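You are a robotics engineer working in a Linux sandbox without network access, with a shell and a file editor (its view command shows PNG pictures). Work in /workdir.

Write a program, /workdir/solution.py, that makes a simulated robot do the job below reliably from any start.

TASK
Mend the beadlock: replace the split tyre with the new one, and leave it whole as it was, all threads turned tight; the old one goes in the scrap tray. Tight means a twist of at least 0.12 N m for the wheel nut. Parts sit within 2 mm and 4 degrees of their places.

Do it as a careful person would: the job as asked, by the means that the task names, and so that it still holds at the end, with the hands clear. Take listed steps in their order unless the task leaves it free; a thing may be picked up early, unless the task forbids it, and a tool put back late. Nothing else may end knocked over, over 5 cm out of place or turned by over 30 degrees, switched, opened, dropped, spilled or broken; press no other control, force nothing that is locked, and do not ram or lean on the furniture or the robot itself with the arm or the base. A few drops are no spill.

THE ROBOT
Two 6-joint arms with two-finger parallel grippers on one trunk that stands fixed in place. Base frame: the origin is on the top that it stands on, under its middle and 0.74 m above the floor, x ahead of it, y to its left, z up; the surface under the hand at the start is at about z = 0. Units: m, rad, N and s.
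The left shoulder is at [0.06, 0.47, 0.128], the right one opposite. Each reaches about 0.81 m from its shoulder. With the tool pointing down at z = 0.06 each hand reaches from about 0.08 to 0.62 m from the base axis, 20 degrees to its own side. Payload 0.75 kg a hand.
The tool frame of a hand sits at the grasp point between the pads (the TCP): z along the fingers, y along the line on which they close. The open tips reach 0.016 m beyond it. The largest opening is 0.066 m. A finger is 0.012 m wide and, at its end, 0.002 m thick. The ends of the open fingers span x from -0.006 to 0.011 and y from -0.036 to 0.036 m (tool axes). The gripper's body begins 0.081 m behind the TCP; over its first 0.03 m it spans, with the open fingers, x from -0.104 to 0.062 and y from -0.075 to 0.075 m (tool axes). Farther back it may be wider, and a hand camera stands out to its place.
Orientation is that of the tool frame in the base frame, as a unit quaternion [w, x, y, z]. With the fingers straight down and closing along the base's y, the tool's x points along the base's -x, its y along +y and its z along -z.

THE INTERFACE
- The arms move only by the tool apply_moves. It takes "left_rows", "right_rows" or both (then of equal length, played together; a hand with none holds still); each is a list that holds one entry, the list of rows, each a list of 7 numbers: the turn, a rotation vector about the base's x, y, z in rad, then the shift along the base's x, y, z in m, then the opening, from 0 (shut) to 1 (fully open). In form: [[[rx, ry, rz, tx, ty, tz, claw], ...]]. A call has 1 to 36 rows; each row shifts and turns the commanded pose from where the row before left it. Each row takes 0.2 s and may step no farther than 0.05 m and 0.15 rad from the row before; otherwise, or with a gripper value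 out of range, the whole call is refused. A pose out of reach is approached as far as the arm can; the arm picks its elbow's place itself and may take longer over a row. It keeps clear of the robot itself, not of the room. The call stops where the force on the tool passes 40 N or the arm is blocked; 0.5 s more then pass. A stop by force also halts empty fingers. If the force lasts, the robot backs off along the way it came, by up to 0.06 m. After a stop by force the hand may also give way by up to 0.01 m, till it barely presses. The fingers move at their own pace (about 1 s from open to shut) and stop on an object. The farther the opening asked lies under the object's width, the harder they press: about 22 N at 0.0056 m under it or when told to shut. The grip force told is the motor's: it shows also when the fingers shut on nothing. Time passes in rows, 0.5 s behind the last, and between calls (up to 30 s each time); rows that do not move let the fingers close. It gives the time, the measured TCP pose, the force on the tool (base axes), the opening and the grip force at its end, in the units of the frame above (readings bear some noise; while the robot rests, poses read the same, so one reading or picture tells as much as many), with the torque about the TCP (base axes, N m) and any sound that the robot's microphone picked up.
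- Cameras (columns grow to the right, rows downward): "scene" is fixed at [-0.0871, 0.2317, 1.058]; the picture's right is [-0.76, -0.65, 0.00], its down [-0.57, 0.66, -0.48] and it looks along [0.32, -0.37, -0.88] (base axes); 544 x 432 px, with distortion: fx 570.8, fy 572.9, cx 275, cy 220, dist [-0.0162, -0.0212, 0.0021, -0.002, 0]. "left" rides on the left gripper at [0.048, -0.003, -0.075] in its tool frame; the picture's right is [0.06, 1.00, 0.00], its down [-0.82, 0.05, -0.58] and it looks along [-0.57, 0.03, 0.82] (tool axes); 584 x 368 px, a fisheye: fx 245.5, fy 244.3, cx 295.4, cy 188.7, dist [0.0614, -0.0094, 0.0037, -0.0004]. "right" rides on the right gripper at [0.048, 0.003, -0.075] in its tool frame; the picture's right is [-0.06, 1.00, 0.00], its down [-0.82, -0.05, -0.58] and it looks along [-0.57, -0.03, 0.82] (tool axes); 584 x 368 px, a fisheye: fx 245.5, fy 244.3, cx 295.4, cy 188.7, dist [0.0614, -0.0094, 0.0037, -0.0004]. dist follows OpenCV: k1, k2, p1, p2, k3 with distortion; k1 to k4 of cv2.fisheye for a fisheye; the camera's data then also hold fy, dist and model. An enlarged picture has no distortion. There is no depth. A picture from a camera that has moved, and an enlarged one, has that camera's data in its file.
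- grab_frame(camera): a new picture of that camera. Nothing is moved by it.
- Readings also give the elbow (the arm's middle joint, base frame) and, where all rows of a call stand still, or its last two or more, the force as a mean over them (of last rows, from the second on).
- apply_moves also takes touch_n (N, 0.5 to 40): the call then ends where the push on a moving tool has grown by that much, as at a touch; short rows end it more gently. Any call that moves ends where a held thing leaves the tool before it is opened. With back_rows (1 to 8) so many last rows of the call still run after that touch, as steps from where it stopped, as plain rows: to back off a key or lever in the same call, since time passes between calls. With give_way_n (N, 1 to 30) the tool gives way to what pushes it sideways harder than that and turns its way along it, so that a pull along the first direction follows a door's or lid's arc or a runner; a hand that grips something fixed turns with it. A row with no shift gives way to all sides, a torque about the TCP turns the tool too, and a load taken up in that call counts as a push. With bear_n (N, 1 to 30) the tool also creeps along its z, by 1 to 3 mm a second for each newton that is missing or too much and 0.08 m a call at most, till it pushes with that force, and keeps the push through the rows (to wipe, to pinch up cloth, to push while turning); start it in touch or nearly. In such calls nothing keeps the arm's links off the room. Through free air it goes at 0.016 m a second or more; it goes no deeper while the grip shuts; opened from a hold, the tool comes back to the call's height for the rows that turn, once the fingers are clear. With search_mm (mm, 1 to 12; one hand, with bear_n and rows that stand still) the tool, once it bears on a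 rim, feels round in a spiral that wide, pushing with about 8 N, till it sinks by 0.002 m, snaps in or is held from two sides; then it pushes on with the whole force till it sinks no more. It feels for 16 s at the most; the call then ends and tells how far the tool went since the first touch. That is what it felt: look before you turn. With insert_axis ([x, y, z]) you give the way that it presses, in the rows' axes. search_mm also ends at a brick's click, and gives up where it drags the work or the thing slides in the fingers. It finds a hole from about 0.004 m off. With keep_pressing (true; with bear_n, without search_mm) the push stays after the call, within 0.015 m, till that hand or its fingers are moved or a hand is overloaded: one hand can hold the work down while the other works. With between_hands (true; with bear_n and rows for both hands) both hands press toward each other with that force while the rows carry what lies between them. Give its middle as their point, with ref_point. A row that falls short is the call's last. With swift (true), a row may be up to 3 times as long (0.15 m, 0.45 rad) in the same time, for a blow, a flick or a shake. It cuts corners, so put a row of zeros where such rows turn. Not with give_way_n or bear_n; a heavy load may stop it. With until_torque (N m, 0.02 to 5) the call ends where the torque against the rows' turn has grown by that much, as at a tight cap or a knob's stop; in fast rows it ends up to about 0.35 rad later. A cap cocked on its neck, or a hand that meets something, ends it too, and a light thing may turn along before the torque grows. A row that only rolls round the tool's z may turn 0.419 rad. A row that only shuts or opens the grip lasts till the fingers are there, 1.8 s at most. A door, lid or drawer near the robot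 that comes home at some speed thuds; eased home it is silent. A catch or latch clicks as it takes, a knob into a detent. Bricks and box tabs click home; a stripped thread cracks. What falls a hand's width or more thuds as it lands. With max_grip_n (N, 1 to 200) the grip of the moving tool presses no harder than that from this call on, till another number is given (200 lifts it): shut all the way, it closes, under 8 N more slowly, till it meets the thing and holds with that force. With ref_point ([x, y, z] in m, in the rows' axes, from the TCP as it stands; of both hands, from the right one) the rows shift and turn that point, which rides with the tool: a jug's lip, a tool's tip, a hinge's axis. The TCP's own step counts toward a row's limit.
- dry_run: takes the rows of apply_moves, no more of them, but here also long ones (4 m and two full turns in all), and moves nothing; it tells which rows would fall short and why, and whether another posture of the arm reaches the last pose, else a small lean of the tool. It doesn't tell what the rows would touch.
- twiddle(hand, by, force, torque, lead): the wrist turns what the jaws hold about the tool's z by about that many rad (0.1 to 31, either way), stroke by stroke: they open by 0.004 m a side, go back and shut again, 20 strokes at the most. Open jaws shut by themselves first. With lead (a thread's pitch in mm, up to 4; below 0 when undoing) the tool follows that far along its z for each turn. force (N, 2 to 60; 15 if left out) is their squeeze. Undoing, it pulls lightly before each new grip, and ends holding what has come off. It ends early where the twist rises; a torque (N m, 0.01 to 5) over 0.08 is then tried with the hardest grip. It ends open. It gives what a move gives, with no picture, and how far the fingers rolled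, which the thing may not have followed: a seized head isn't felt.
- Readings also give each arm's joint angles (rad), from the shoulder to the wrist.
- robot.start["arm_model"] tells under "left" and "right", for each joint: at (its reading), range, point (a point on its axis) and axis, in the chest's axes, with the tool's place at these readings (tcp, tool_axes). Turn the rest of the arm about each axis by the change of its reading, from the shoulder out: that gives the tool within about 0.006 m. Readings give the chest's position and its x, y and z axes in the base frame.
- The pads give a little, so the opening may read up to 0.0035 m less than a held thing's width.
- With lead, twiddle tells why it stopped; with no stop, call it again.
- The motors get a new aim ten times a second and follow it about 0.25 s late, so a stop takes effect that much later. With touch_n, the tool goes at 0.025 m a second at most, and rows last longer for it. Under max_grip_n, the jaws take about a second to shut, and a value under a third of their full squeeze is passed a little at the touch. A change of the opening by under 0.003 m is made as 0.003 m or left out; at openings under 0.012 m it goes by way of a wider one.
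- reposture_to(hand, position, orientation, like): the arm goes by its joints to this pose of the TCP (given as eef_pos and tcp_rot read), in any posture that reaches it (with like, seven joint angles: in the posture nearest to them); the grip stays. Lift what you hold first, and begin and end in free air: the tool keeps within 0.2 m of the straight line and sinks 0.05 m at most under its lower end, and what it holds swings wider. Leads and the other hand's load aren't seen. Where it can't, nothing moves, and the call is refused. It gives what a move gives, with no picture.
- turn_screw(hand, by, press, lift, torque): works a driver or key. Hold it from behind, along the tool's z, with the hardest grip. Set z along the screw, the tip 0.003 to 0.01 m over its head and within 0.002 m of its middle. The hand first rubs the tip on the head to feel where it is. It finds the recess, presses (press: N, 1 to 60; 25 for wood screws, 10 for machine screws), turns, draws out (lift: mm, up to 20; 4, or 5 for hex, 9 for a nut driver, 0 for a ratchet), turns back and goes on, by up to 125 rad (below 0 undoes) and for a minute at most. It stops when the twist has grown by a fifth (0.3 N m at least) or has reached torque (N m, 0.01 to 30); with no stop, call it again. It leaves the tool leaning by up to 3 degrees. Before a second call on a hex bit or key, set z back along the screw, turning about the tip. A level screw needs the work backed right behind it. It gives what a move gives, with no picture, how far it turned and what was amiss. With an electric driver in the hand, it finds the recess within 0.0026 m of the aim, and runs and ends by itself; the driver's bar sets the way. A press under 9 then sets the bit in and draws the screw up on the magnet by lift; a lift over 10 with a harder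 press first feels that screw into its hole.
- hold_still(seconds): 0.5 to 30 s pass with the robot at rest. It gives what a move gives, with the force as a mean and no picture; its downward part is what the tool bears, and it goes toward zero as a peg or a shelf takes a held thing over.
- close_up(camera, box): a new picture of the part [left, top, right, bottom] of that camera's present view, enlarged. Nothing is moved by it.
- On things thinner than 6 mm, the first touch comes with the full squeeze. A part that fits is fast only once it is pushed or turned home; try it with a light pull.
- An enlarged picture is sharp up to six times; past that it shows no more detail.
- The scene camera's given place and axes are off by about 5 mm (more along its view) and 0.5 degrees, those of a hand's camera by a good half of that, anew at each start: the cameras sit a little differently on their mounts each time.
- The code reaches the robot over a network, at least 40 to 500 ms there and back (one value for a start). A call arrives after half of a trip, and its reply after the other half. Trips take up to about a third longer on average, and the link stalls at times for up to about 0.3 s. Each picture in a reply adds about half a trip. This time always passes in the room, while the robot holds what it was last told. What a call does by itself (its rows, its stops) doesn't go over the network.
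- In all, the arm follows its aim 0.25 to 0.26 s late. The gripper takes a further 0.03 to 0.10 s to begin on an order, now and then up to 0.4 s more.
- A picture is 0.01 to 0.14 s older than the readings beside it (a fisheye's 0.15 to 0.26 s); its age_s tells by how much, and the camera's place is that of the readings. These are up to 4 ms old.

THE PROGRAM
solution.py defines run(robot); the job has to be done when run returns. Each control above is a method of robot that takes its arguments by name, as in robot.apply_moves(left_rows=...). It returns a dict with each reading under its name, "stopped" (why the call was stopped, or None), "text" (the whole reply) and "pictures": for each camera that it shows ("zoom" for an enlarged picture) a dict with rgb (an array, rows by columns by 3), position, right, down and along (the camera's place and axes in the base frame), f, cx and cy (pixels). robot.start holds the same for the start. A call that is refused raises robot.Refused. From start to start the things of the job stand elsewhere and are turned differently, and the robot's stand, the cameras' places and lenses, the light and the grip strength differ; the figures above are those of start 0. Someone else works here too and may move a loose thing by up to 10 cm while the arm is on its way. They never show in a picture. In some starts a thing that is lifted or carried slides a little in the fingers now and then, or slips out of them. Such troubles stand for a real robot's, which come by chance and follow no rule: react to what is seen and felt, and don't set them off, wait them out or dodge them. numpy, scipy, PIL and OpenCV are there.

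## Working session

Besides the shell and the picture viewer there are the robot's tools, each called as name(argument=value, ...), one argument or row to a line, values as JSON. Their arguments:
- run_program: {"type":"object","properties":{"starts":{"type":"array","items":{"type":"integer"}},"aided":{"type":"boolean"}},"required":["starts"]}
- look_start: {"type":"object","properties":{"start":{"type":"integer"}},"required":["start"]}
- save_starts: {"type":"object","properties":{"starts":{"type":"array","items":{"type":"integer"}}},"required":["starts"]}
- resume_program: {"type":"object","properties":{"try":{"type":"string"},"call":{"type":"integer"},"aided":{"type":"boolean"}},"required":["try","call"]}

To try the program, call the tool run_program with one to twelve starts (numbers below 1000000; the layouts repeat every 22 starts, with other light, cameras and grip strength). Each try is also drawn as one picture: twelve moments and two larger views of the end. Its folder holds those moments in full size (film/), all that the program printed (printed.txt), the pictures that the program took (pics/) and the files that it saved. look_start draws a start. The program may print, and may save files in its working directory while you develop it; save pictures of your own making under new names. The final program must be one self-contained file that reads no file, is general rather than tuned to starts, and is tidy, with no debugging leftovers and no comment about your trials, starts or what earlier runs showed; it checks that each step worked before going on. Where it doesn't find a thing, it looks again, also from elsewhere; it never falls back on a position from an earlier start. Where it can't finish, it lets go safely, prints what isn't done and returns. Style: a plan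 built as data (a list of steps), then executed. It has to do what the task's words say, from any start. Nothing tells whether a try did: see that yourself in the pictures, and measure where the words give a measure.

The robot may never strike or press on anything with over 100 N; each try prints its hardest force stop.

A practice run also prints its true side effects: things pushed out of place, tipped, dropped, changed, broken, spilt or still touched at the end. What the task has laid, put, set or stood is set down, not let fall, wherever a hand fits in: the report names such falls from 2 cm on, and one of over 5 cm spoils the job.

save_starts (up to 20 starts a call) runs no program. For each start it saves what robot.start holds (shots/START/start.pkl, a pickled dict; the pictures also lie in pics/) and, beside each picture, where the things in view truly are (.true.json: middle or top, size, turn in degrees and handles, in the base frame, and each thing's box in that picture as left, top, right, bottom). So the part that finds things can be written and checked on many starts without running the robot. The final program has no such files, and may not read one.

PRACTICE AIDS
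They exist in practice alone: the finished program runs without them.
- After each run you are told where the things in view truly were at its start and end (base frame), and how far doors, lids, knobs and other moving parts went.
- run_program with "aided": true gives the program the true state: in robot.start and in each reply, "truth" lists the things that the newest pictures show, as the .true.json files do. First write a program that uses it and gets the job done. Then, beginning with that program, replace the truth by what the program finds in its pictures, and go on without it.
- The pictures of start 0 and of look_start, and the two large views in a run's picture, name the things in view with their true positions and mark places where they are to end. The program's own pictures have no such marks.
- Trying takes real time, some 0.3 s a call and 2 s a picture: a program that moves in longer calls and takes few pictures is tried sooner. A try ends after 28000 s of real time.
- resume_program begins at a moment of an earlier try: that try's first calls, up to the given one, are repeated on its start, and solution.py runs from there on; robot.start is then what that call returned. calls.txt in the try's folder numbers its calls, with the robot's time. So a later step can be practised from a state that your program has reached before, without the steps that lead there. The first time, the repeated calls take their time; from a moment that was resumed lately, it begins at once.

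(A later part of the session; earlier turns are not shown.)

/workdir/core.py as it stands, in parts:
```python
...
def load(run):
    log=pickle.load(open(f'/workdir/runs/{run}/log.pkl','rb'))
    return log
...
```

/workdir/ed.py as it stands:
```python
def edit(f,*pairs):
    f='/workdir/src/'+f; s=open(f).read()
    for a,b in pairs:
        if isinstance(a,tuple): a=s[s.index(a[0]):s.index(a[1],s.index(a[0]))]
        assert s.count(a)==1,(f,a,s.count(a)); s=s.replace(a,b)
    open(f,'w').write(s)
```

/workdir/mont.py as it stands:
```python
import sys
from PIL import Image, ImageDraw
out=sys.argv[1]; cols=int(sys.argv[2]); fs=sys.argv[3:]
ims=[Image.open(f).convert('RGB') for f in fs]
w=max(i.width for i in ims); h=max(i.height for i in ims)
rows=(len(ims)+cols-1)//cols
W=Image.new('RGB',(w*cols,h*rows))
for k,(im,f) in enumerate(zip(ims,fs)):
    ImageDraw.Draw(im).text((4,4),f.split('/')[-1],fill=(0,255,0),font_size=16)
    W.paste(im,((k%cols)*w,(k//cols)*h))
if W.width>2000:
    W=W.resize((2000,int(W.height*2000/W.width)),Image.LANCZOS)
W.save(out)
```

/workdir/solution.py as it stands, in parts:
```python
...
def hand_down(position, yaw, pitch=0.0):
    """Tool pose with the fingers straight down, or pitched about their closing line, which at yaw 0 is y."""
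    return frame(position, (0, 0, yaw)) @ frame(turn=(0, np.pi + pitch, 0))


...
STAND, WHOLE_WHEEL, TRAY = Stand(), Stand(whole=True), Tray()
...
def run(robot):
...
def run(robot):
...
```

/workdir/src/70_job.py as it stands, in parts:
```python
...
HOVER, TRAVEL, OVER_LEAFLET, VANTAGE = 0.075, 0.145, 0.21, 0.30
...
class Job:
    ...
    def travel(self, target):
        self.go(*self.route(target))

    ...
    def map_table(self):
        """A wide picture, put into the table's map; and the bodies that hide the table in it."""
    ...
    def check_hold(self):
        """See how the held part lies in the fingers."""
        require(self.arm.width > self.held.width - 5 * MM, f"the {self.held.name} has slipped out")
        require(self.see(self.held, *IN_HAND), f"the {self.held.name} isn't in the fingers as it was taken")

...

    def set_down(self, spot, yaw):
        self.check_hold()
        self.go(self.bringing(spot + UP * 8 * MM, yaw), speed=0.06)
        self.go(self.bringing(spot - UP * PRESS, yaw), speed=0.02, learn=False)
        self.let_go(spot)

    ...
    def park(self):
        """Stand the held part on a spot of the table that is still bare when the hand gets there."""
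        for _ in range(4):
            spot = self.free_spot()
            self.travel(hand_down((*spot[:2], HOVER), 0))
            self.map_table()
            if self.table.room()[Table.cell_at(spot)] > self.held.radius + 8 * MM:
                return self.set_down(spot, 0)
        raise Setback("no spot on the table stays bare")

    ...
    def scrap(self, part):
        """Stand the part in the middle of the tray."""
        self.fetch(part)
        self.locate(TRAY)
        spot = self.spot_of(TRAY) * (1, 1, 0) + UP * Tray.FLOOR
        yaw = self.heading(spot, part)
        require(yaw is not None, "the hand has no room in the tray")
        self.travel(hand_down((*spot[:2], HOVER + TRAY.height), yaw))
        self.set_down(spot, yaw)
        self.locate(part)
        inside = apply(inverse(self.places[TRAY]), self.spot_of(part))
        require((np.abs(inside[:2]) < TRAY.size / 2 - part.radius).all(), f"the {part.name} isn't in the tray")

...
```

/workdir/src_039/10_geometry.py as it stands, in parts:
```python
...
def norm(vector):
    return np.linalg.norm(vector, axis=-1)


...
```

View /workdir/tmp/maps.png

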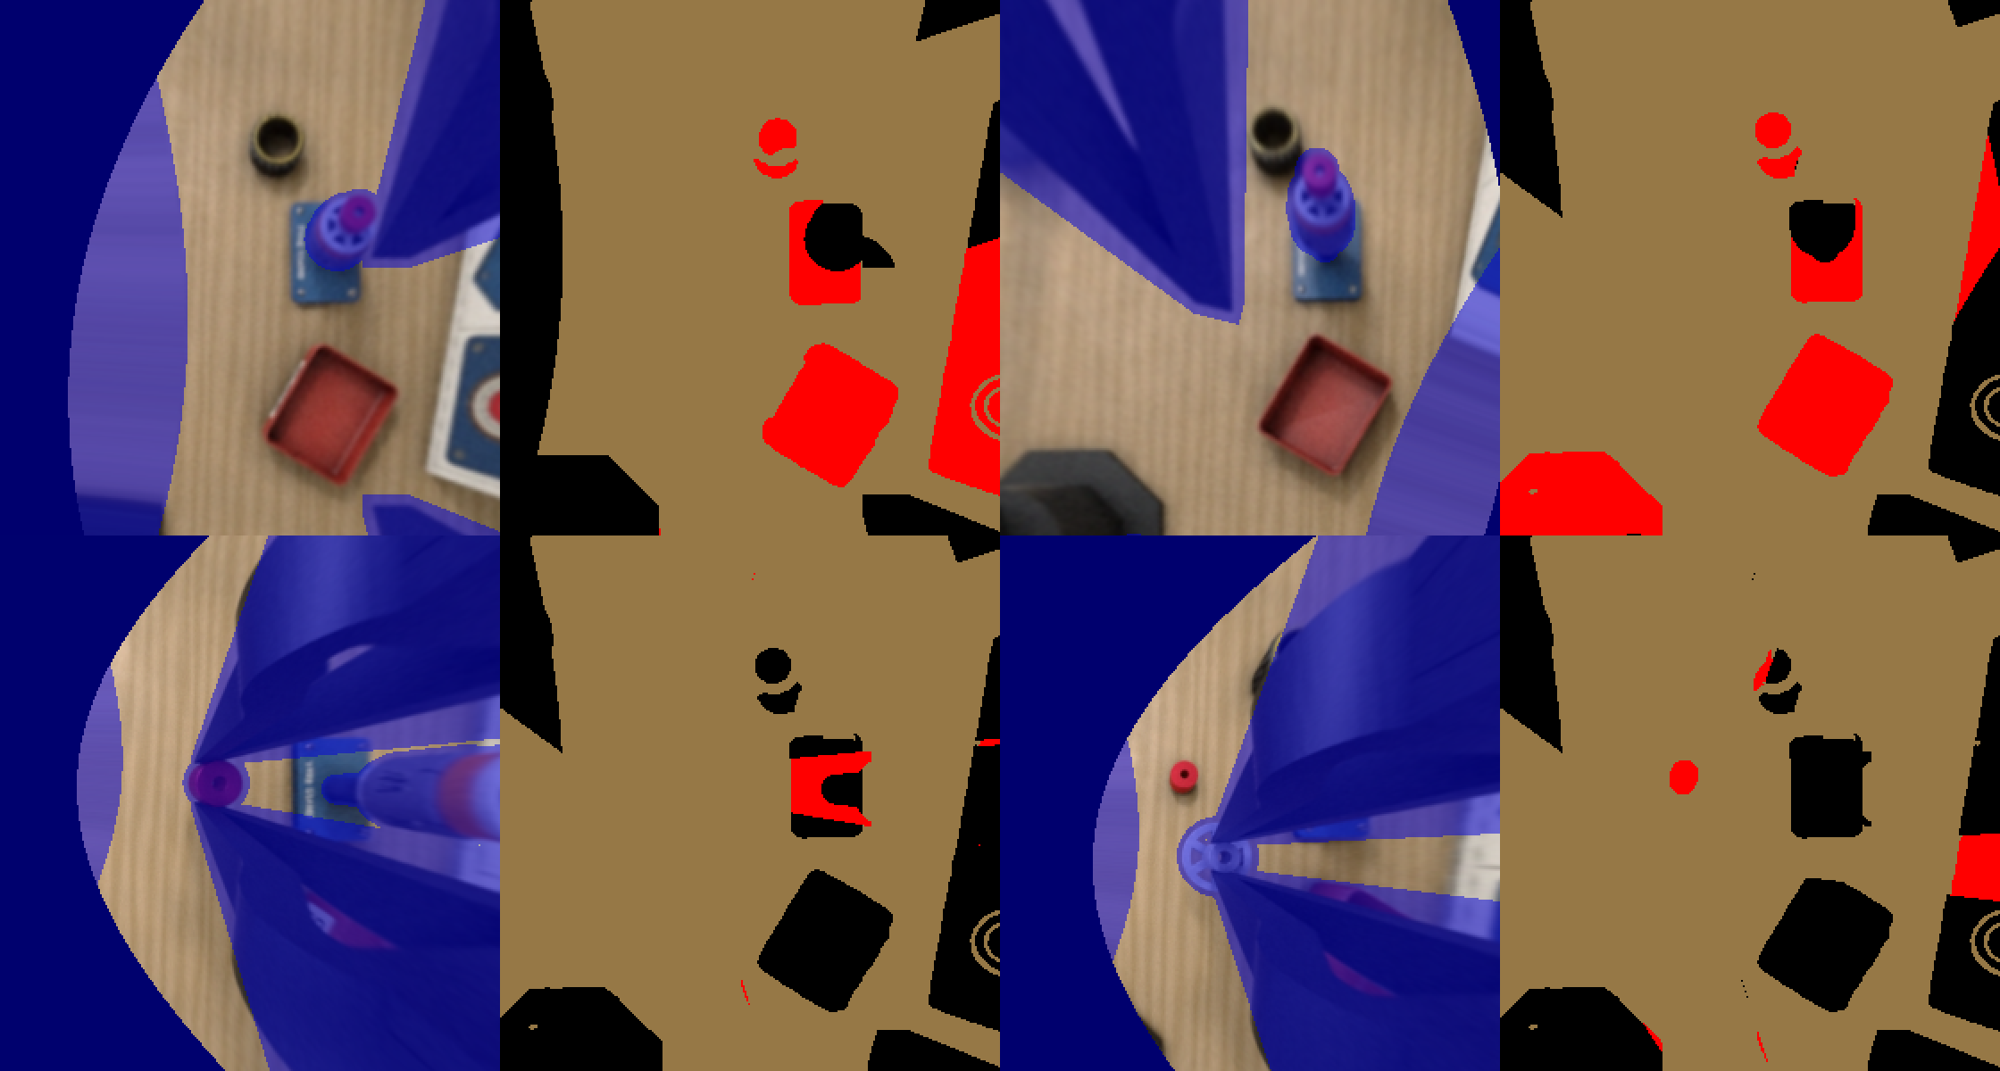

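```bash
cd /workdir && ls runs/048_start222/pics/1[4-6]*zoom.png | tr '\n' ' ' && python3 - <<'EOF'
import json, numpy as np, cv2, glob
# nut's outline in the camera's own axes (angle down from the optical axis), in each zoom
for f in sorted(glob.glob('/workdir/runs/048_start222/pics/1[4-6]*_zoom.png')):
    d=json.load(open(f[:-4]+'.json')); im=cv2.imread(f).astype(float)
    m=((im[...,2]>1.9*im[...,1])&(im[...,2]>60)).astype(np.uint8)
    n,l,st,c=cv2.connectedComponentsWithStats(m); k=1+st[1:,4].argmax()
    ys,xs=np.nonzero(l==k)
    R=np.array([d['right'],d['down'],d['along']]).T
    rays=np.c_[(xs-d['cx'])/d['f'],(ys-d['cy'])/d['f'],np.ones(len(xs))]@R.T
    rays/=np.linalg.norm(rays,axis=1)[:,None]
    el=np.degrees(np.arctan2(rays[:,0],-rays[:,2]))
    print(f[-12:], 'cam z %.3f'%d['position'][2], 'fore-aft angle of the nut %.1f .. %.1f deg'%(el.min(),el.max()))
EOF
python3 mont.py tmp/m222b.png 4 runs/048_start222/pics/14[34]_zoom.png $(ls runs/048_start222/pics/1[56]*_zoom.png | head -2)
```

```text
runs/048_start222/pics/141_zoom.png runs/048_start222/pics/143_zoom.png runs/048_start222/pics/144_zoom.png runs/048_start222/pics/157_zoom.png runs/048_start222/pics/160_zoom.png runs/048_start222/pics/169_zoom.png 141_zoom.png cam z 0.197 fore-aft angle of the nut -37.6 .. -20.1 deg
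143_zoom.png cam z 0.220 fore-aft angle of the nut -37.2 .. -19.9 deg
144_zoom.png cam z 0.220 fore-aft angle of the nut -37.2 .. -19.9 deg
157_zoom.png cam z 0.223 fore-aft angle of the nut 22.3 .. 39.1 deg
160_zoom.png cam z 0.151 fore-aft angle of the nut 21.7 .. 38.4 deg
169_zoom.png cam z 0.147 fore-aft angle of the nut 15.9 .. 27.6 deg
```

View /workdir/tmp/m222b.png

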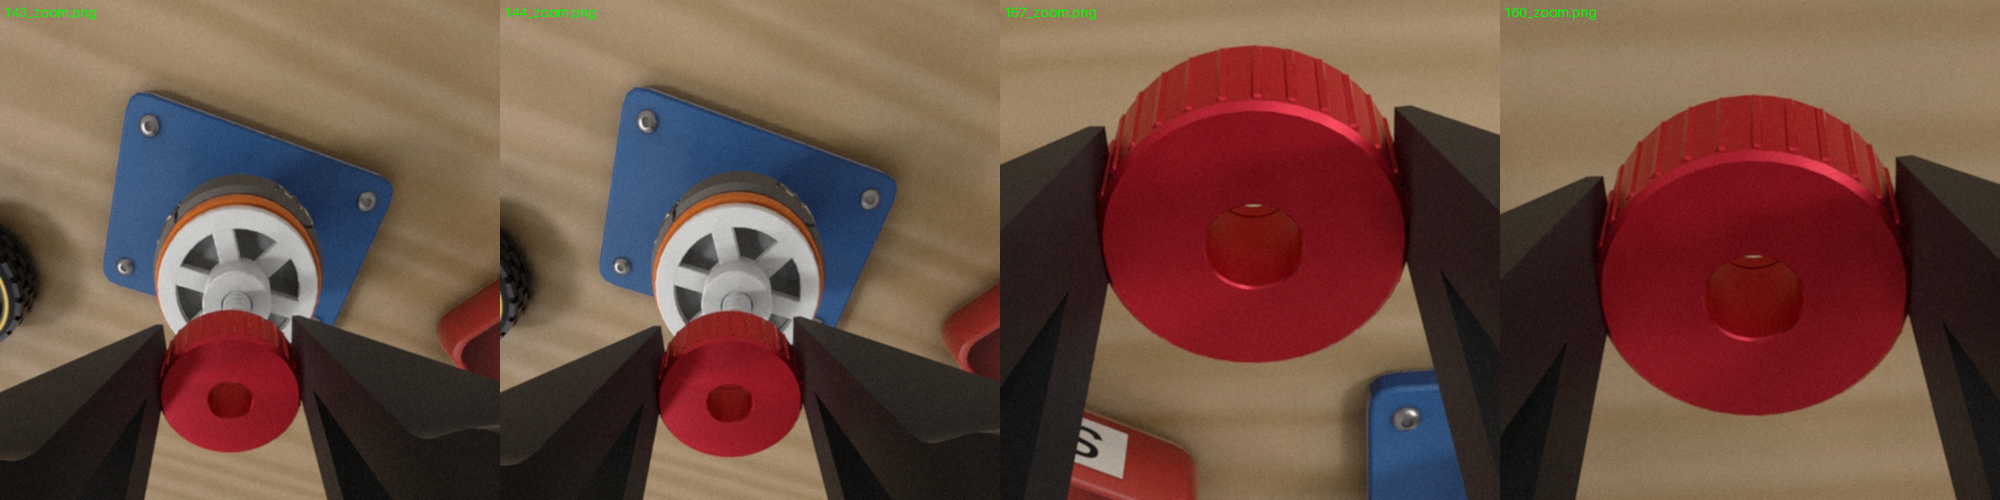

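```bash
cd /workdir && python3 - <<'EOF'
from ed import edit
edit('70_job.py',
 ("""    def set_down(self, spot, yaw):
        self.check_hold()
""","""    def set_down(self, spot, yaw):
"""),
 ("""            self.travel(hand_down((*spot[:2], HOVER), 0))
            self.map_table()
""","""            self.travel(hand_down((*spot[:2], HOVER), 0))
            self.check_hold()
            self.map_table()
"""),
 ("""HOVER + TRAY.height), yaw))
        self.set_down(spot, yaw)
""","""HOVER + TRAY.height), yaw))
        self.check_hold()
        self.set_down(spot, yaw)
"""))
EOF
cat src/[0-8]*.py > solution.py && python3 -m py_compile solution.py && diff tmp/solution_048.py solution.py; grep -n "set_down(" solution.py; awk 'length>120' solution.py
```

```text
1315d1314
<         self.check_hold()
1341a1341
>             self.check_hold()
1444a1445
>         self.check_hold()
1314:    def set_down(self, spot, yaw):
1344:                return self.set_down(spot, 0)
1446:        self.set_down(spot, yaw)
```

run_program(
  starts=[224,225,226,227,228,229,230,231,232,233,244,260],
)

```text
start 224: the program ran to its end; ended at 821 s after 445 calls; force stops 0; side effects: none; picture: runs/050_start224/film.png
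truly, at the start (base frame, m): new tyre middle [0.137, -0.279, 0.013], turned 42.0 degrees; bead ring middle [0.247, -0.35, 0.069], turned -90.0 degrees; spoked wheel face middle [0.247, -0.35, 0.08], turned -90.0 degrees; wheel nut middle [0.247, -0.35, 0.094], turned -90.0 degrees; split tyre middle [0.247, -0.35, 0.052], turned -90.0 degrees; scrap tray top [0.279, -0.128, 0.004], turned -112.0 degrees; wheel leaflet middle [0.449, -0.448, 0.133], turned -94.0 degrees; wiring chart middle [0.506, 0.28, 0.133], turned -90.0 degrees; white plug middle [0.239, 0.229, 0.005], turned -90.0 degrees; blue plug middle [0.239, 0.171, 0.006], turned -90.0 degrees; scrap tray middle [0.279, -0.128, 0.015], turned -112.0 degrees
truly, at the end (base frame, m): new tyre middle [0.247, -0.35, 0.052], turned 71.0 degrees; bead ring middle [0.248, -0.35, 0.069], turned -91.0 degrees; spoked wheel face middle [0.248, -0.35, 0.08], turned -90.0 degrees; wheel nut middle [0.247, -0.35, 0.094], turned -121.0 degrees; split tyre middle [0.279, -0.128, 0.017], turned -105.0 degrees; scrap tray top [0.279, -0.128, 0.004], turned -112.0 degrees; wiring chart middle [0.506, 0.28, 0.133], turned -90.0 degrees; scrap tray middle [0.279, -0.128, 0.015], turned -112.0 degrees; red plug middle [0.239, 0.009, 0.006], turned -90.0 degrees; red lead middle [0.142, 0.035, 0.003]; white plug middle [0.239, 0.229, 0.005], turned -90.0 degrees; red plug middle [0.239, 0.061, 0.006], turned -90.0 degrees; blue plug middle [0.239, 0.171, 0.006], turned -90.0 degrees; blue plug middle [0.239, 0.119, 0.006], turned -90.0 degrees
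The beadlock is mended.

start 225: the program ran to its end; ended at 810 s after 454 calls; force stops 0; side effects: none; picture: runs/050_start225/film.png
truly, at the start (base frame, m): new tyre middle [0.315, -0.347, 0.013], turned 38.0 degrees; bead ring middle [0.247, -0.2, 0.069], turned -90.0 degrees; spoked wheel face middle [0.247, -0.2, 0.08], turned -90.0 degrees; wheel nut middle [0.247, -0.2, 0.094], turned -90.0 degrees; split tyre middle [0.247, -0.2, 0.052], turned -90.0 degrees; scrap tray top [0.311, -0.06, 0.004], turned -119.0 degrees; wiring chart middle [0.506, 0.43, 0.133], turned -90.0 degrees; white plug middle [0.239, 0.379, 0.005], turned -90.0 degrees; wheel leaflet middle [0.513, -0.249, 0.133], turned -88.0 degrees; blue plug middle [0.239, 0.321, 0.006], turned -90.0 degrees; blue plug middle [0.239, 0.269, 0.006], turned -90.0 degrees; blue lead middle [0.142, 0.295, 0.003]; red plug middle [0.239, 0.211, 0.006], turned -90.0 degrees
truly, at the end (base frame, m): new tyre middle [0.247, -0.199, 0.052], turned 37.0 degrees; bead ring middle [0.247, -0.2, 0.069], turned -92.0 degrees; spoked wheel face middle [0.248, -0.2, 0.08], turned -90.0 degrees; wheel nut middle [0.247, -0.2, 0.094], turned -165.0 degrees; split tyre middle [0.314, -0.059, 0.017], turned -105.0 degrees; scrap tray top [0.311, -0.06, 0.004], turned -119.0 degrees; wiring chart middle [0.506, 0.43, 0.133], turned -90.0 degrees; white plug middle [0.239, 0.379, 0.005], turned -90.0 degrees; blue plug middle [0.239, 0.321, 0.006], turned -90.0 degrees; scrap tray middle [0.311, -0.06, 0.015], turned -119.0 degrees; blue plug middle [0.239, 0.269, 0.006], turned -90.0 degrees; blue lead middle [0.142, 0.295, 0.003]; red plug middle [0.239, 0.211, 0.006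], turned -90.0 degrees; wheel leaflet middle [0.513, -0.249, 0.133], turned -88.0 degrees
The beadlock is mended.

start 226: the program ran to its end; ended at 821 s after 478 calls; force stops 0; side effects: none; picture: runs/050_start226/film.png
truly, at the start (base frame, m): new tyre middle [0.173, -0.377, 0.013], turned -80.0 degrees; bead ring middle [0.247, -0.25, 0.069], turned -90.0 degrees; spoked wheel face middle [0.247, -0.25, 0.08], turned -90.0 degrees; wheel nut middle [0.247, -0.25, 0.094], turned -90.0 degrees; split tyre middle [0.247, -0.25, 0.052], turned -90.0 degrees; scrap tray top [0.236, -0.077, 0.004], turned -116.0 degrees; wheel leaflet middle [0.457, -0.357, 0.133], turned -82.0 degrees; wiring chart middle [0.506, 0.38, 0.133], turned -90.0 degrees; white plug middle [0.239, 0.329, 0.005], turned -90.0 degrees; blue plug middle [0.239, 0.271, 0.006], turned -90.0 degrees; blue plug middle [0.239, 0.219, 0.006], turned -90.0 degrees; blue lead middle [0.142, 0.245, 0.003]; scrap tray middle [0.236, -0.077, 0.015], turned -116.0 degrees; red plug middle [0.239, 0.161, 0.006], turned -90.0 degrees
truly, at the end (base frame, m): new tyre middle [0.247, -0.25, 0.052], turned -112.0 degrees; bead ring middle [0.248, -0.25, 0.069], turned -92.0 degrees; spoked wheel face middle [0.247, -0.25, 0.08], turned -89.0 degrees; wheel nut middle [0.247, -0.25, 0.094], turned -160.0 degrees; split tyre middle [0.234, -0.077, 0.017], turned -90.0 degrees; scrap tray top [0.236, -0.077, 0.004], turned -116.0 degrees; wiring chart middle [0.506, 0.38, 0.133], turned -90.0 degrees; scrap tray middle [0.236, -0.077, 0.015], turned -116.0 degrees; white plug middle [0.239, 0.329, 0.005], turned -90.0 degrees; blue plug middle [0.239, 0.271, 0.006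], turned -90.0 degrees; wheel leaflet middle [0.457, -0.357, 0.133], turned -82.0 degrees; blue plug middle [0.239, 0.219, 0.006], turned -90.0 degrees; red plug middle [0.239, 0.109, 0.006], turned -90.0 degrees; blue lead middle [0.142, 0.245, 0.003]; red lead middle [0.142, 0.135, 0.003]; red plug middle [0.239, 0.161, 0.006], turned -90.0 degrees
The beadlock is mended.

start 227: the program ran to its end; ended at 944 s after 439 calls; force stops 0; side effects: none; picture: runs/050_start227/film.png
truly, at the start (base frame, m): new tyre middle [0.126, -0.258, 0.013], turned -153.0 degrees; bead ring middle [0.247, -0.2, 0.069], turned -90.0 degrees; spoked wheel face middle [0.247, -0.2, 0.08], turned -90.0 degrees; wheel nut middle [0.247, -0.2, 0.094], turned -90.0 degrees; split tyre middle [0.247, -0.2, 0.052], turned -90.0 degrees; scrap tray top [0.189, 0.011, 0.004], turned -88.0 degrees; wiring chart middle [0.506, 0.43, 0.133], turned -90.0 degrees; wheel leaflet middle [0.475, -0.312, 0.133], turned -85.0 degrees; white plug middle [0.239, 0.379, 0.005], turned -90.0 degrees; blue plug middle [0.239, 0.321, 0.006], turned -90.0 degrees; blue plug middle [0.239, 0.269, 0.006], turned -90.0 degrees; red plug middle [0.239, 0.211, 0.006], turned -90.0 degrees; blue lead middle [0.142, 0.295, 0.003]; red plug middle [0.239, 0.159, 0.006], turned -90.0 degrees
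truly, at the end (base frame, m): new tyre middle [0.248, -0.2, 0.052], turned -173.0 degrees; bead ring middle [0.247, -0.2, 0.069], turned -92.0 degrees; spoked wheel face middle [0.247, -0.2, 0.08], turned -90.0 degrees; wheel nut middle [0.247, -0.2, 0.094], turned -159.0 degrees; split tyre middle [0.191, 0.011, 0.017], turned -92.0 degrees; scrap tray top [0.189, 0.011, 0.004], turned -88.0 degrees; wiring chart middle [0.506, 0.43, 0.133], turned -90.0 degrees; white plug middle [0.239, 0.379, 0.005], turned -90.0 degrees; blue plug middle [0.239, 0.321, 0.006], turned -90.0 degrees; scrap tray middle [0.189, 0.011, 0.015], turned -88.0 degrees; blue plug middle [0.239, 0.269, 0.006], turned -90.0 degrees; red plug middle [0.239, 0.211, 0.006], turned -90.0 degrees; wheel leaflet middle [0.475, -0.312, 0.133], turned -85.0 degrees; blue lead middle [0.142, 0.295, 0.003]; red plug middle [0.239, 0.159, 0.006], turned -90.0 degrees
The beadlock is mended.

start 228: the program ran to its end; ended at 859 s after 467 calls; force stops 0; side effects: none; picture: runs/050_start228/film.png
truly, at the start (base frame, m): new tyre middle [0.298, -0.266, 0.013], turned -75.0 degrees; bead ring middle [0.197, -0.25, 0.069], turned -90.0 degrees; spoked wheel face middle [0.197, -0.25, 0.08], turned -90.0 degrees; wheel nut middle [0.197, -0.25, 0.094], turned -90.0 degrees; split tyre middle [0.197, -0.25, 0.052], turned -90.0 degrees; scrap tray top [0.27, -0.045, 0.004], turned -84.0 degrees; wiring chart middle [0.456, 0.38, 0.133], turned -90.0 degrees; white plug middle [0.189, 0.329, 0.005], turned -90.0 degrees; wheel leaflet middle [0.46, -0.248, 0.133], turned -89.0 degrees; blue plug middle [0.189, 0.271, 0.006], turned -90.0 degrees; blue plug middle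 [0.189, 0.219, 0.006], turned -90.0 degrees; blue lead middle [0.092, 0.245, 0.003]
truly, at the end (base frame, m): new tyre middle [0.198, -0.249, 0.052], turned 29.0 degrees; bead ring middle [0.197, -0.25, 0.069], turned -93.0 degrees; spoked wheel face middle [0.197, -0.249, 0.08], turned -90.0 degrees; wheel nut middle [0.197, -0.25, 0.094], turned 179.0 degrees; split tyre middle [0.27, -0.045, 0.017], turned -90.0 degrees; scrap tray top [0.27, -0.045, 0.004], turned -84.0 degrees; wiring chart middle [0.456, 0.38, 0.133], turned -90.0 degrees; scrap tray middle [0.27, -0.045, 0.015], turned -84.0 degrees; white plug middle [0.189, 0.329, 0.005], turned -90.0 degrees; wheel leaflet middle [0.46, -0.248, 0.133], turned -89.0 degrees; blue plug middle [0.189, 0.271, 0.006], turned -90.0 degrees; blue plug middle [0.189, 0.219, 0.006], turned -90.0 degrees; red plug middle [0.189, 0.109, 0.006], turned -90.0 degrees; red lead middle [0.092, 0.135, 0.003]; blue lead middle [0.092, 0.245, 0.003]
The beadlock is mended.

start 229: the program ran to its end; ended at 1031 s after 462 calls; force stops 0; side effects: none; picture: runs/050_start229/film.png
truly, at the start (base frame, m): new tyre middle [0.237, -0.319, 0.013], turned -6.0 degrees; bead ring middle [0.247, -0.2, 0.069], turned -90.0 degrees; spoked wheel face middle [0.247, -0.2, 0.08], turned -90.0 degrees; wheel nut middle [0.247, -0.2, 0.094], turned -90.0 degrees; split tyre middle [0.247, -0.2, 0.052], turned -90.0 degrees; scrap tray top [0.26, -0.029, 0.004], turned -97.0 degrees; wiring chart middle [0.506, 0.43, 0.133], turned -90.0 degrees; wheel leaflet middle [0.468, -0.297, 0.133], turned -89.0 degrees; white plug middle [0.239, 0.379, 0.005], turned -90.0 degrees; blue plug middle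 [0.239, 0.321, 0.006], turned -90.0 degrees; blue plug middle [0.239, 0.269, 0.006], turned -90.0 degrees; blue lead middle [0.142, 0.295, 0.003]; red plug middle [0.239, 0.211, 0.006], turned -90.0 degrees
truly, at the end (base frame, m): new tyre middle [0.247, -0.199, 0.052], turned -7.0 degrees; bead ring middle [0.247, -0.199, 0.069], turned -92.0 degrees; spoked wheel face middle [0.247, -0.2, 0.08], turned -88.0 degrees; wheel nut middle [0.247, -0.2, 0.094], turned -170.0 degrees; split tyre middle [0.261, -0.028, 0.017], turned -90.0 degrees; scrap tray top [0.26, -0.029, 0.004], turned -97.0 degrees; wiring chart middle [0.506, 0.43, 0.133], turned -90.0 degrees; white plug middle [0.239, 0.379, 0.005], turned -90.0 degrees; scrap tray middle [0.26, -0.029, 0.015], turned -97.0 degrees; blue plug middle [0.239, 0.321, 0.006], turned -90.0 degrees; blue plug middle [0.239, 0.269, 0.006], turned -90.0 degrees; blue lead middle [0.142, 0.295, 0.003]; wheel leaflet middle [0.468, -0.297, 0.133], turned -89.0 degrees; red plug middle [0.239, 0.211, 0.006], turned -90.0 degrees
The beadlock is mended.

start 230: the program ran to its end; ended at 796 s after 451 calls; force stops 0; side effects: none; picture: runs/050_start230/film.png
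truly, at the start (base frame, m): new tyre middle [0.244, -0.313, 0.013], turned 40.0 degrees; bead ring middle [0.247, -0.2, 0.069], turned -90.0 degrees; spoked wheel face middle [0.247, -0.2, 0.08], turned -90.0 degrees; wheel nut middle [0.247, -0.2, 0.094], turned -90.0 degrees; split tyre middle [0.247, -0.2, 0.052], turned -90.0 degrees; scrap tray top [0.209, -0.028, 0.004], turned -101.0 degrees; wiring chart middle [0.506, 0.43, 0.133], turned -90.0 degrees; white plug middle [0.239, 0.379, 0.005], turned -90.0 degrees; wheel leaflet middle [0.434, -0.193, 0.133], turned -92.0 degrees; blue plug middle [0.239, 0.321, 0.006], turned -90.0 degrees; blue plug middle [0.239, 0.269, 0.006], turned -90.0 degrees; blue lead middle [0.142, 0.295, 0.003]; red plug middle [0.239, 0.211, 0.006], turned -90.0 degrees
truly, at the end (base frame, m): new tyre middle [0.248, -0.199, 0.052], turned 39.0 degrees; bead ring middle [0.248, -0.2, 0.069], turned -92.0 degrees; spoked wheel face middle [0.248, -0.2, 0.08], turned -90.0 degrees; wheel nut middle [0.247, -0.2, 0.094], turned 177.0 degrees; split tyre middle [0.21, -0.028, 0.017], turned -104.0 degrees; scrap tray top [0.209, -0.028, 0.004], turned -101.0 degrees; wiring chart middle [0.506, 0.43, 0.133], turned -90.0 degrees; white plug middle [0.239, 0.379, 0.005], turned -90.0 degrees; scrap tray middle [0.209, -0.028, 0.015], turned -101.0 degrees; blue plug middle [0.239, 0.321, 0.006], turned -90.0 degrees; wheel leaflet middle [0.434, -0.193, 0.133], turned -92.0 degrees; blue plug middle [0.239, 0.269, 0.006], turned -90.0 degrees; blue lead middle [0.142, 0.295, 0.003]; red plug middle [0.239, 0.211, 0.006], turned -90.0 degrees
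The beadlock is mended.

start 231: the program ran to its end; ended at 782 s after 444 calls; force stops 0; side effects: none; picture: runs/050_start231/film.png
truly, at the start (base frame, m): new tyre middle [0.251, -0.26, 0.013], turned -92.0 degrees; bead ring middle [0.347, -0.3, 0.069], turned -90.0 degrees; spoked wheel face middle [0.347, -0.3, 0.08], turned -90.0 degrees; wheel nut middle [0.347, -0.3, 0.094], turned -90.0 degrees; split tyre middle [0.347, -0.3, 0.052], turned -90.0 degrees; scrap tray top [0.289, -0.118, 0.004], turned -80.0 degrees; wiring chart middle [0.606, 0.33, 0.133], turned -90.0 degrees; white plug middle [0.339, 0.279, 0.005], turned -90.0 degrees; wheel leaflet middle [0.545, -0.202, 0.133], turned -84.0 degrees; blue plug middle [0.339, 0.221, 0.006], turned -90.0 degrees; scrap tray middle [0.289, -0.118, 0.015], turned -80.0 degrees; blue plug middle [0.339, 0.169, 0.006], turned -90.0 degrees; blue lead middle [0.242, 0.195, 0.003]
truly, at the end (base frame, m): new tyre middle [0.348, -0.299, 0.052], turned -153.0 degrees; bead ring middle [0.348, -0.299, 0.069], turned -91.0 degrees; spoked wheel face middle [0.348, -0.3, 0.08], turned -89.0 degrees; wheel nut middle [0.347, -0.3, 0.094], turned -117.0 degrees; split tyre middle [0.292, -0.12, 0.017], turned -93.0 degrees; scrap tray top [0.289, -0.118, 0.004], turned -80.0 degrees; wiring chart middle [0.606, 0.33, 0.133], turned -90.0 degrees; white plug middle [0.339, 0.279, 0.005], turned -90.0 degrees; scrap tray middle [0.289, -0.118, 0.015], turned -80.0 degrees; blue plug middle [0.339, 0.221, 0.006], turned -90.0 degrees; blue plug middle [0.339, 0.169, 0.006], turned -90.0 degrees; blue lead middle [0.242, 0.195, 0.003]; red lead middle [0.242, 0.085, 0.003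]; red plug middle [0.339, 0.059, 0.006], turned -90.0 degrees
The beadlock is mended.

start 232: the program ran to its end; ended at 828 s after 469 calls; force stops 0; side effects: none; picture: runs/050_start232/film.png
truly, at the start (base frame, m): new tyre middle [0.229, -0.116, 0.013], turned 167.0 degrees; bead ring middle [0.247, -0.2, 0.069], turned -90.0 degrees; spoked wheel face middle [0.247, -0.2, 0.08], turned -90.0 degrees; wheel nut middle [0.247, -0.2, 0.094], turned -90.0 degrees; split tyre middle [0.247, -0.2, 0.052], turned -90.0 degrees; scrap tray top [0.166, 0.0, 0.004], turned -95.0 degrees; wiring chart middle [0.506, 0.43, 0.133], turned -90.0 degrees; wheel leaflet middle [0.432, -0.24, 0.133], turned -88.0 degrees; white plug middle [0.239, 0.379, 0.005], turned -90.0 degrees; blue plug middle [0.239, 0.321, 0.006], turned -90.0 degrees; blue plug middle [0.239, 0.269, 0.006], turned -90.0 degrees; red plug middle [0.239, 0.211, 0.006], turned -90.0 degrees; blue lead middle [0.142, 0.295, 0.003]
truly, at the end (base frame, m): new tyre middle [0.248, -0.2, 0.052], turned 106.0 degrees; bead ring middle [0.247, -0.199, 0.069], turned -94.0 degrees; spoked wheel face middle [0.247, -0.2, 0.08], turned -90.0 degrees; wheel nut middle [0.247, -0.2, 0.094], turned -145.0 degrees; split tyre middle [0.168, 0.0, 0.017], turned -91.0 degrees; scrap tray top [0.166, 0.0, 0.004], turned -95.0 degrees; wiring chart middle [0.506, 0.43, 0.133], turned -90.0 degrees; white plug middle [0.239, 0.379, 0.005], turned -90.0 degrees; scrap tray middle [0.166, 0.0, 0.015], turned -95.0 degrees; wheel leaflet middle [0.432, -0.24, 0.133], turned -88.0 degrees; blue plug middle [0.239, 0.321, 0.006], turned -90.0 degrees; blue plug middle [0.239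, 0.269, 0.006], turned -90.0 degrees; red plug middle [0.239, 0.211, 0.006], turned -90.0 degrees; blue lead middle [0.142, 0.295, 0.003]
The beadlock is mended.

start 233: the program ran to its end; ended at 1012 s after 454 calls; force stops 0; side effects: none; picture: runs/050_start233/film.png
truly, at the start (base frame, m): new tyre middle [0.333, -0.334, 0.013], turned -164.0 degrees; bead ring middle [0.347, -0.2, 0.069], turned -90.0 degrees; spoked wheel face middle [0.347, -0.2, 0.08], turned -90.0 degrees; wheel nut middle [0.347, -0.2, 0.094], turned -90.0 degrees; split tyre middle [0.347, -0.2, 0.052], turned -90.0 degrees; scrap tray top [0.339, -0.039, 0.004], turned -96.0 degrees; white plug middle [0.339, 0.379, 0.005], turned -90.0 degrees; blue plug middle [0.339, 0.321, 0.006], turned -90.0 degrees; blue lead middle [0.242, 0.295, 0.003]; blue plug middle [0.339, 0.269, 0.006], turned -90.0 degrees; wiring chart middle [0.606, 0.43, 0.133], turned -90.0 degrees; red plug middle [0.339, 0.211, 0.006], turned -90.0 degrees; red lead middle [0.242, 0.185, 0.003]; red plug middle [0.339, 0.159, 0.006], turned -90.0 degrees; wheel leaflet middle [0.576, -0.163, 0.133], turned -78.0 degrees
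truly, at the end (base frame, m): new tyre middle [0.348, -0.2, 0.052], turned -165.0 degrees; bead ring middle [0.348, -0.2, 0.069], turned -92.0 degrees; spoked wheel face middle [0.348, -0.2, 0.08], turned -91.0 degrees; wheel nut middle [0.347, -0.2, 0.094], turned -143.0 degrees; split tyre middle [0.338, -0.037, 0.017], turned -89.0 degrees; scrap tray top [0.339, -0.039, 0.004], turned -96.0 degrees; white plug middle [0.339, 0.379, 0.005], turned -90.0 degrees; blue plug middle [0.339, 0.321, 0.006], turned -90.0 degrees; blue lead middle [0.242, 0.295, 0.003]; blue plug middle [0.339, 0.269, 0.006], turned -90.0 degrees; wiring chart middle [0.606, 0.43, 0.133], turned -90.0 degrees; scrap tray middle [0.339, -0.039, 0.015], turned -96.0 degrees; red plug middle [0.339, 0.211, 0.006], turned -90.0 degrees; red lead middle [0.242, 0.185, 0.003]; red plug middle [0.339, 0.159, 0.006], turned -90.0 degrees
The beadlock is mended.

start 244: the program ran to its end; ended at 881 s after 474 calls; force stops 0; side effects: none; picture: runs/050_start244/film.png
truly, at the start (base frame, m): new tyre middle [0.293, -0.037, 0.013], turned -173.0 degrees; bead ring middle [0.347, -0.15, 0.069], turned -90.0 degrees; spoked wheel face middle [0.347, -0.15, 0.08], turned -90.0 degrees; wheel nut middle [0.347, -0.15, 0.094], turned -90.0 degrees; split tyre middle [0.347, -0.15, 0.052], turned -90.0 degrees; scrap tray top [0.345, -0.325, 0.004], turned -121.0 degrees; white plug middle [0.339, 0.429, 0.005], turned -90.0 degrees; blue plug middle [0.339, 0.371, 0.006], turned -90.0 degrees; scrap tray middle [0.345, -0.325, 0.015], turned -121.0 degrees; blue lead middle [0.242, 0.345, 0.003]; blue plug middle [0.339, 0.319, 0.006], turned -90.0 degrees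; red plug middle [0.339, 0.261, 0.006], turned -90.0 degrees; wiring chart middle [0.606, 0.48, 0.133], turned -90.0 degrees; red lead middle [0.242, 0.235, 0.003]; red plug middle [0.339, 0.209, 0.006], turned -90.0 degrees; wheel leaflet middle [0.59, -0.204, 0.133], turned -101.0 degrees
truly, at the end (base frame, m): new tyre middle [0.347, -0.149, 0.052], turned -174.0 degrees; bead ring middle [0.347, -0.15, 0.069], turned -93.0 degrees; spoked wheel face middle [0.348, -0.15, 0.08], turned -90.0 degrees; wheel nut middle [0.347, -0.15, 0.094], turned -159.0 degrees; split tyre middle [0.346, -0.324, 0.017], turned -89.0 degrees; scrap tray top [0.345, -0.325, 0.004], turned -121.0 degrees; white plug middle [0.339, 0.429, 0.005], turned -90.0 degrees; blue plug middle [0.339, 0.371, 0.006], turned -90.0 degrees; blue lead middle [0.242, 0.345, 0.003]; blue plug middle [0.339, 0.319, 0.006], turned -90.0 degrees; scrap tray middle [0.345, -0.325, 0.015], turned -121.0 degrees; red plug middle [0.339, 0.261, 0.006], turned -90.0 degrees; wiring chart middle [0.606, 0.48, 0.133], turned -90.0 degrees; red lead middle [0.242, 0.235, 0.003]; red plug middle [0.339, 0.209, 0.006], turned -90.0 degrees
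The beadlock is mended.

start 260: the program ran to its end; ended at 975 s after 451 calls; force stops 0; side effects: none; picture: runs/050_start260/film.png
truly, at the start (base frame, m): new tyre middle [0.081, -0.323, 0.013], turned -30.0 degrees; bead ring middle [0.197, -0.25, 0.069], turned -90.0 degrees; spoked wheel face middle [0.197, -0.25, 0.08], turned -90.0 degrees; wheel nut middle [0.197, -0.25, 0.094], turned -90.0 degrees; split tyre middle [0.197, -0.25, 0.052], turned -90.0 degrees; scrap tray top [0.154, -0.073, 0.004], turned -90.0 degrees; wiring chart middle [0.456, 0.38, 0.133], turned -90.0 degrees; wheel leaflet middle [0.417, -0.313, 0.133], turned -102.0 degrees; white plug middle [0.189, 0.329, 0.005], turned -90.0 degrees; blue plug middle [0.189, 0.271, 0.006], turned -90.0 degrees; scrap tray middle [0.154, -0.073, 0.015], turned -90.0 degrees; blue plug middle [0.189, 0.219, 0.006], turned -90.0 degrees
truly, at the end (base frame, m): new tyre middle [0.197, -0.249, 0.052], turned -106.0 degrees; bead ring middle [0.197, -0.25, 0.069], turned -79.0 degrees; spoked wheel face middle [0.197, -0.25, 0.08], turned -91.0 degrees; wheel nut middle [0.197, -0.25, 0.094], turned -158.0 degrees; split tyre middle [0.152, -0.072, 0.017], turned -91.0 degrees; scrap tray top [0.154, -0.073, 0.004], turned -90.0 degrees; wiring chart middle [0.456, 0.38, 0.133], turned -90.0 degrees; scrap tray middle [0.154, -0.073, 0.015], turned -90.0 degrees; wheel leaflet middle [0.417, -0.313, 0.133], turned -102.0 degrees; white plug middle [0.189, 0.329, 0.005], turned -90.0 degrees; blue plug middle [0.189, 0.271, 0.006], turned -90.0 degrees; blue plug middle [0.189, 0.219, 0.006], turned -90.0 degrees; red plug middle [0.189, 0.109, 0.006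], turned -90.0 degrees
The beadlock is mended.
```

View /workdir/runs/050_start232/film.png

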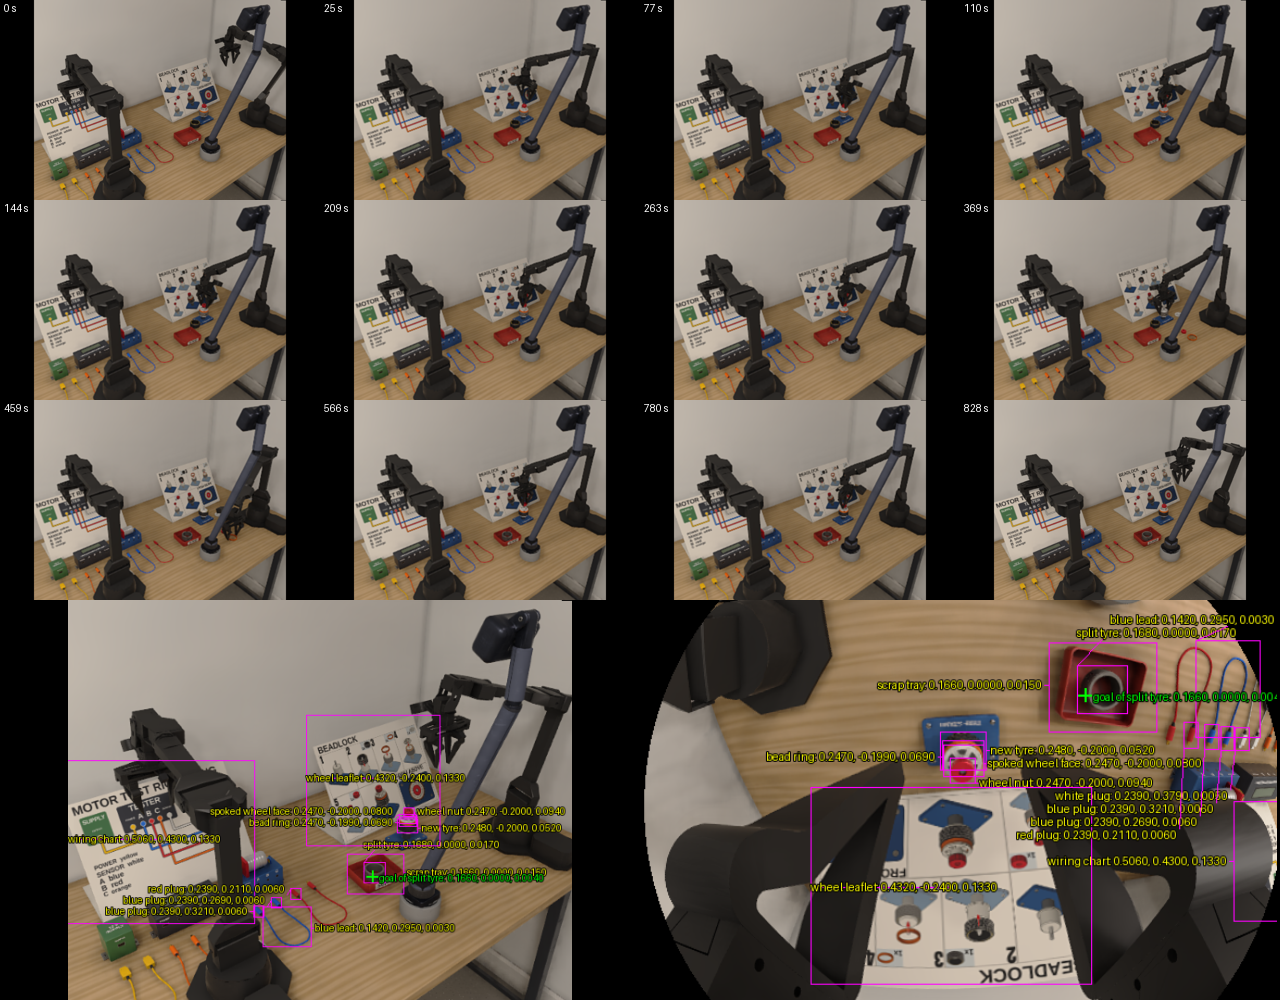

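```bash
cd /workdir && python3 - <<'EOF'
import glob, subprocess, cv2, numpy as np
fs=[sorted(glob.glob(f'runs/050_start{s}/pics/*_zoom.png'))[-1] for s in (224,226,228,231,233,244,260)]
def orange(f):
    im=cv2.imread(f).astype(float); return ((im[...,2]>1.5*im[...,1])&(im[...,1]>1.6*im[...,0])&(im[...,2]>90)).mean()
fs.append(max(glob.glob('runs/050_start260/pics/*_zoom.png'),key=orange))
subprocess.run(['python3','mont.py','tmp/end.png','4',*fs])
EOF
cmp solution.py runs/050_start260/solution.py && echo "solution.py is the tested file"; cat runs/050_start*/printed.txt | sort | uniq -c; grep -n -E "^import|^from" solution.py; grep -n -E "#" solution.py | grep -v -- "-----"
```

```text
solution.py is the tested file
     12 The beadlock is mended.
8:from functools import partial
9:from itertools import chain, product
10:from operator import itemgetter
12:import cv2
13:import numpy as np
14:from scipy.ndimage import minimum_filter1d
15:from scipy.optimize import least_squares
16:from scipy.spatial.transform import Rotation
367:# The corners that come nearest to the table when the hand leans; those of body and camera with a margin.
986:WORK_RADIUS = 0.33  # what lies farther from the stand belongs to other jobs
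990:FACE_DRAG = 4 * DEG  # the nut takes the face round this far as it tightens
992:# How far a thing may be from where it is expected: mm along and degrees about x, y and z; and mm to search.
```

View /workdir/tmp/end.png

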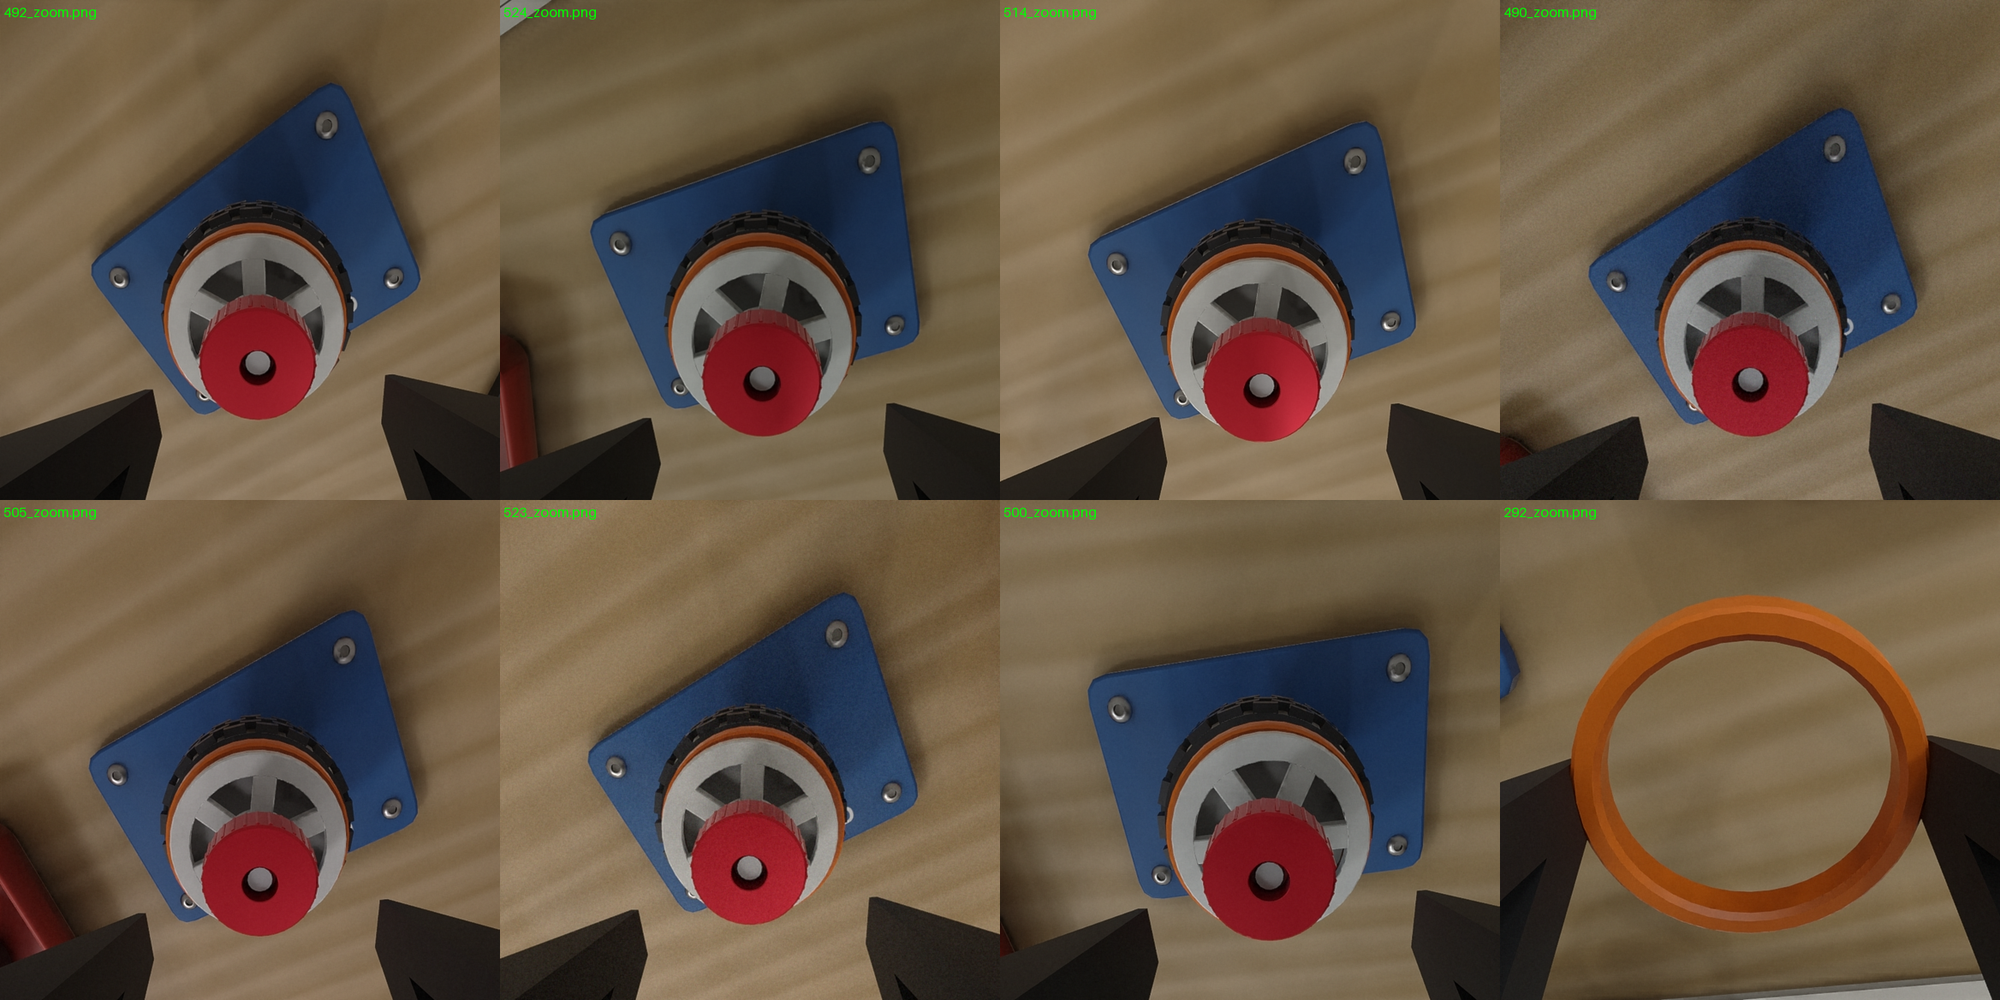

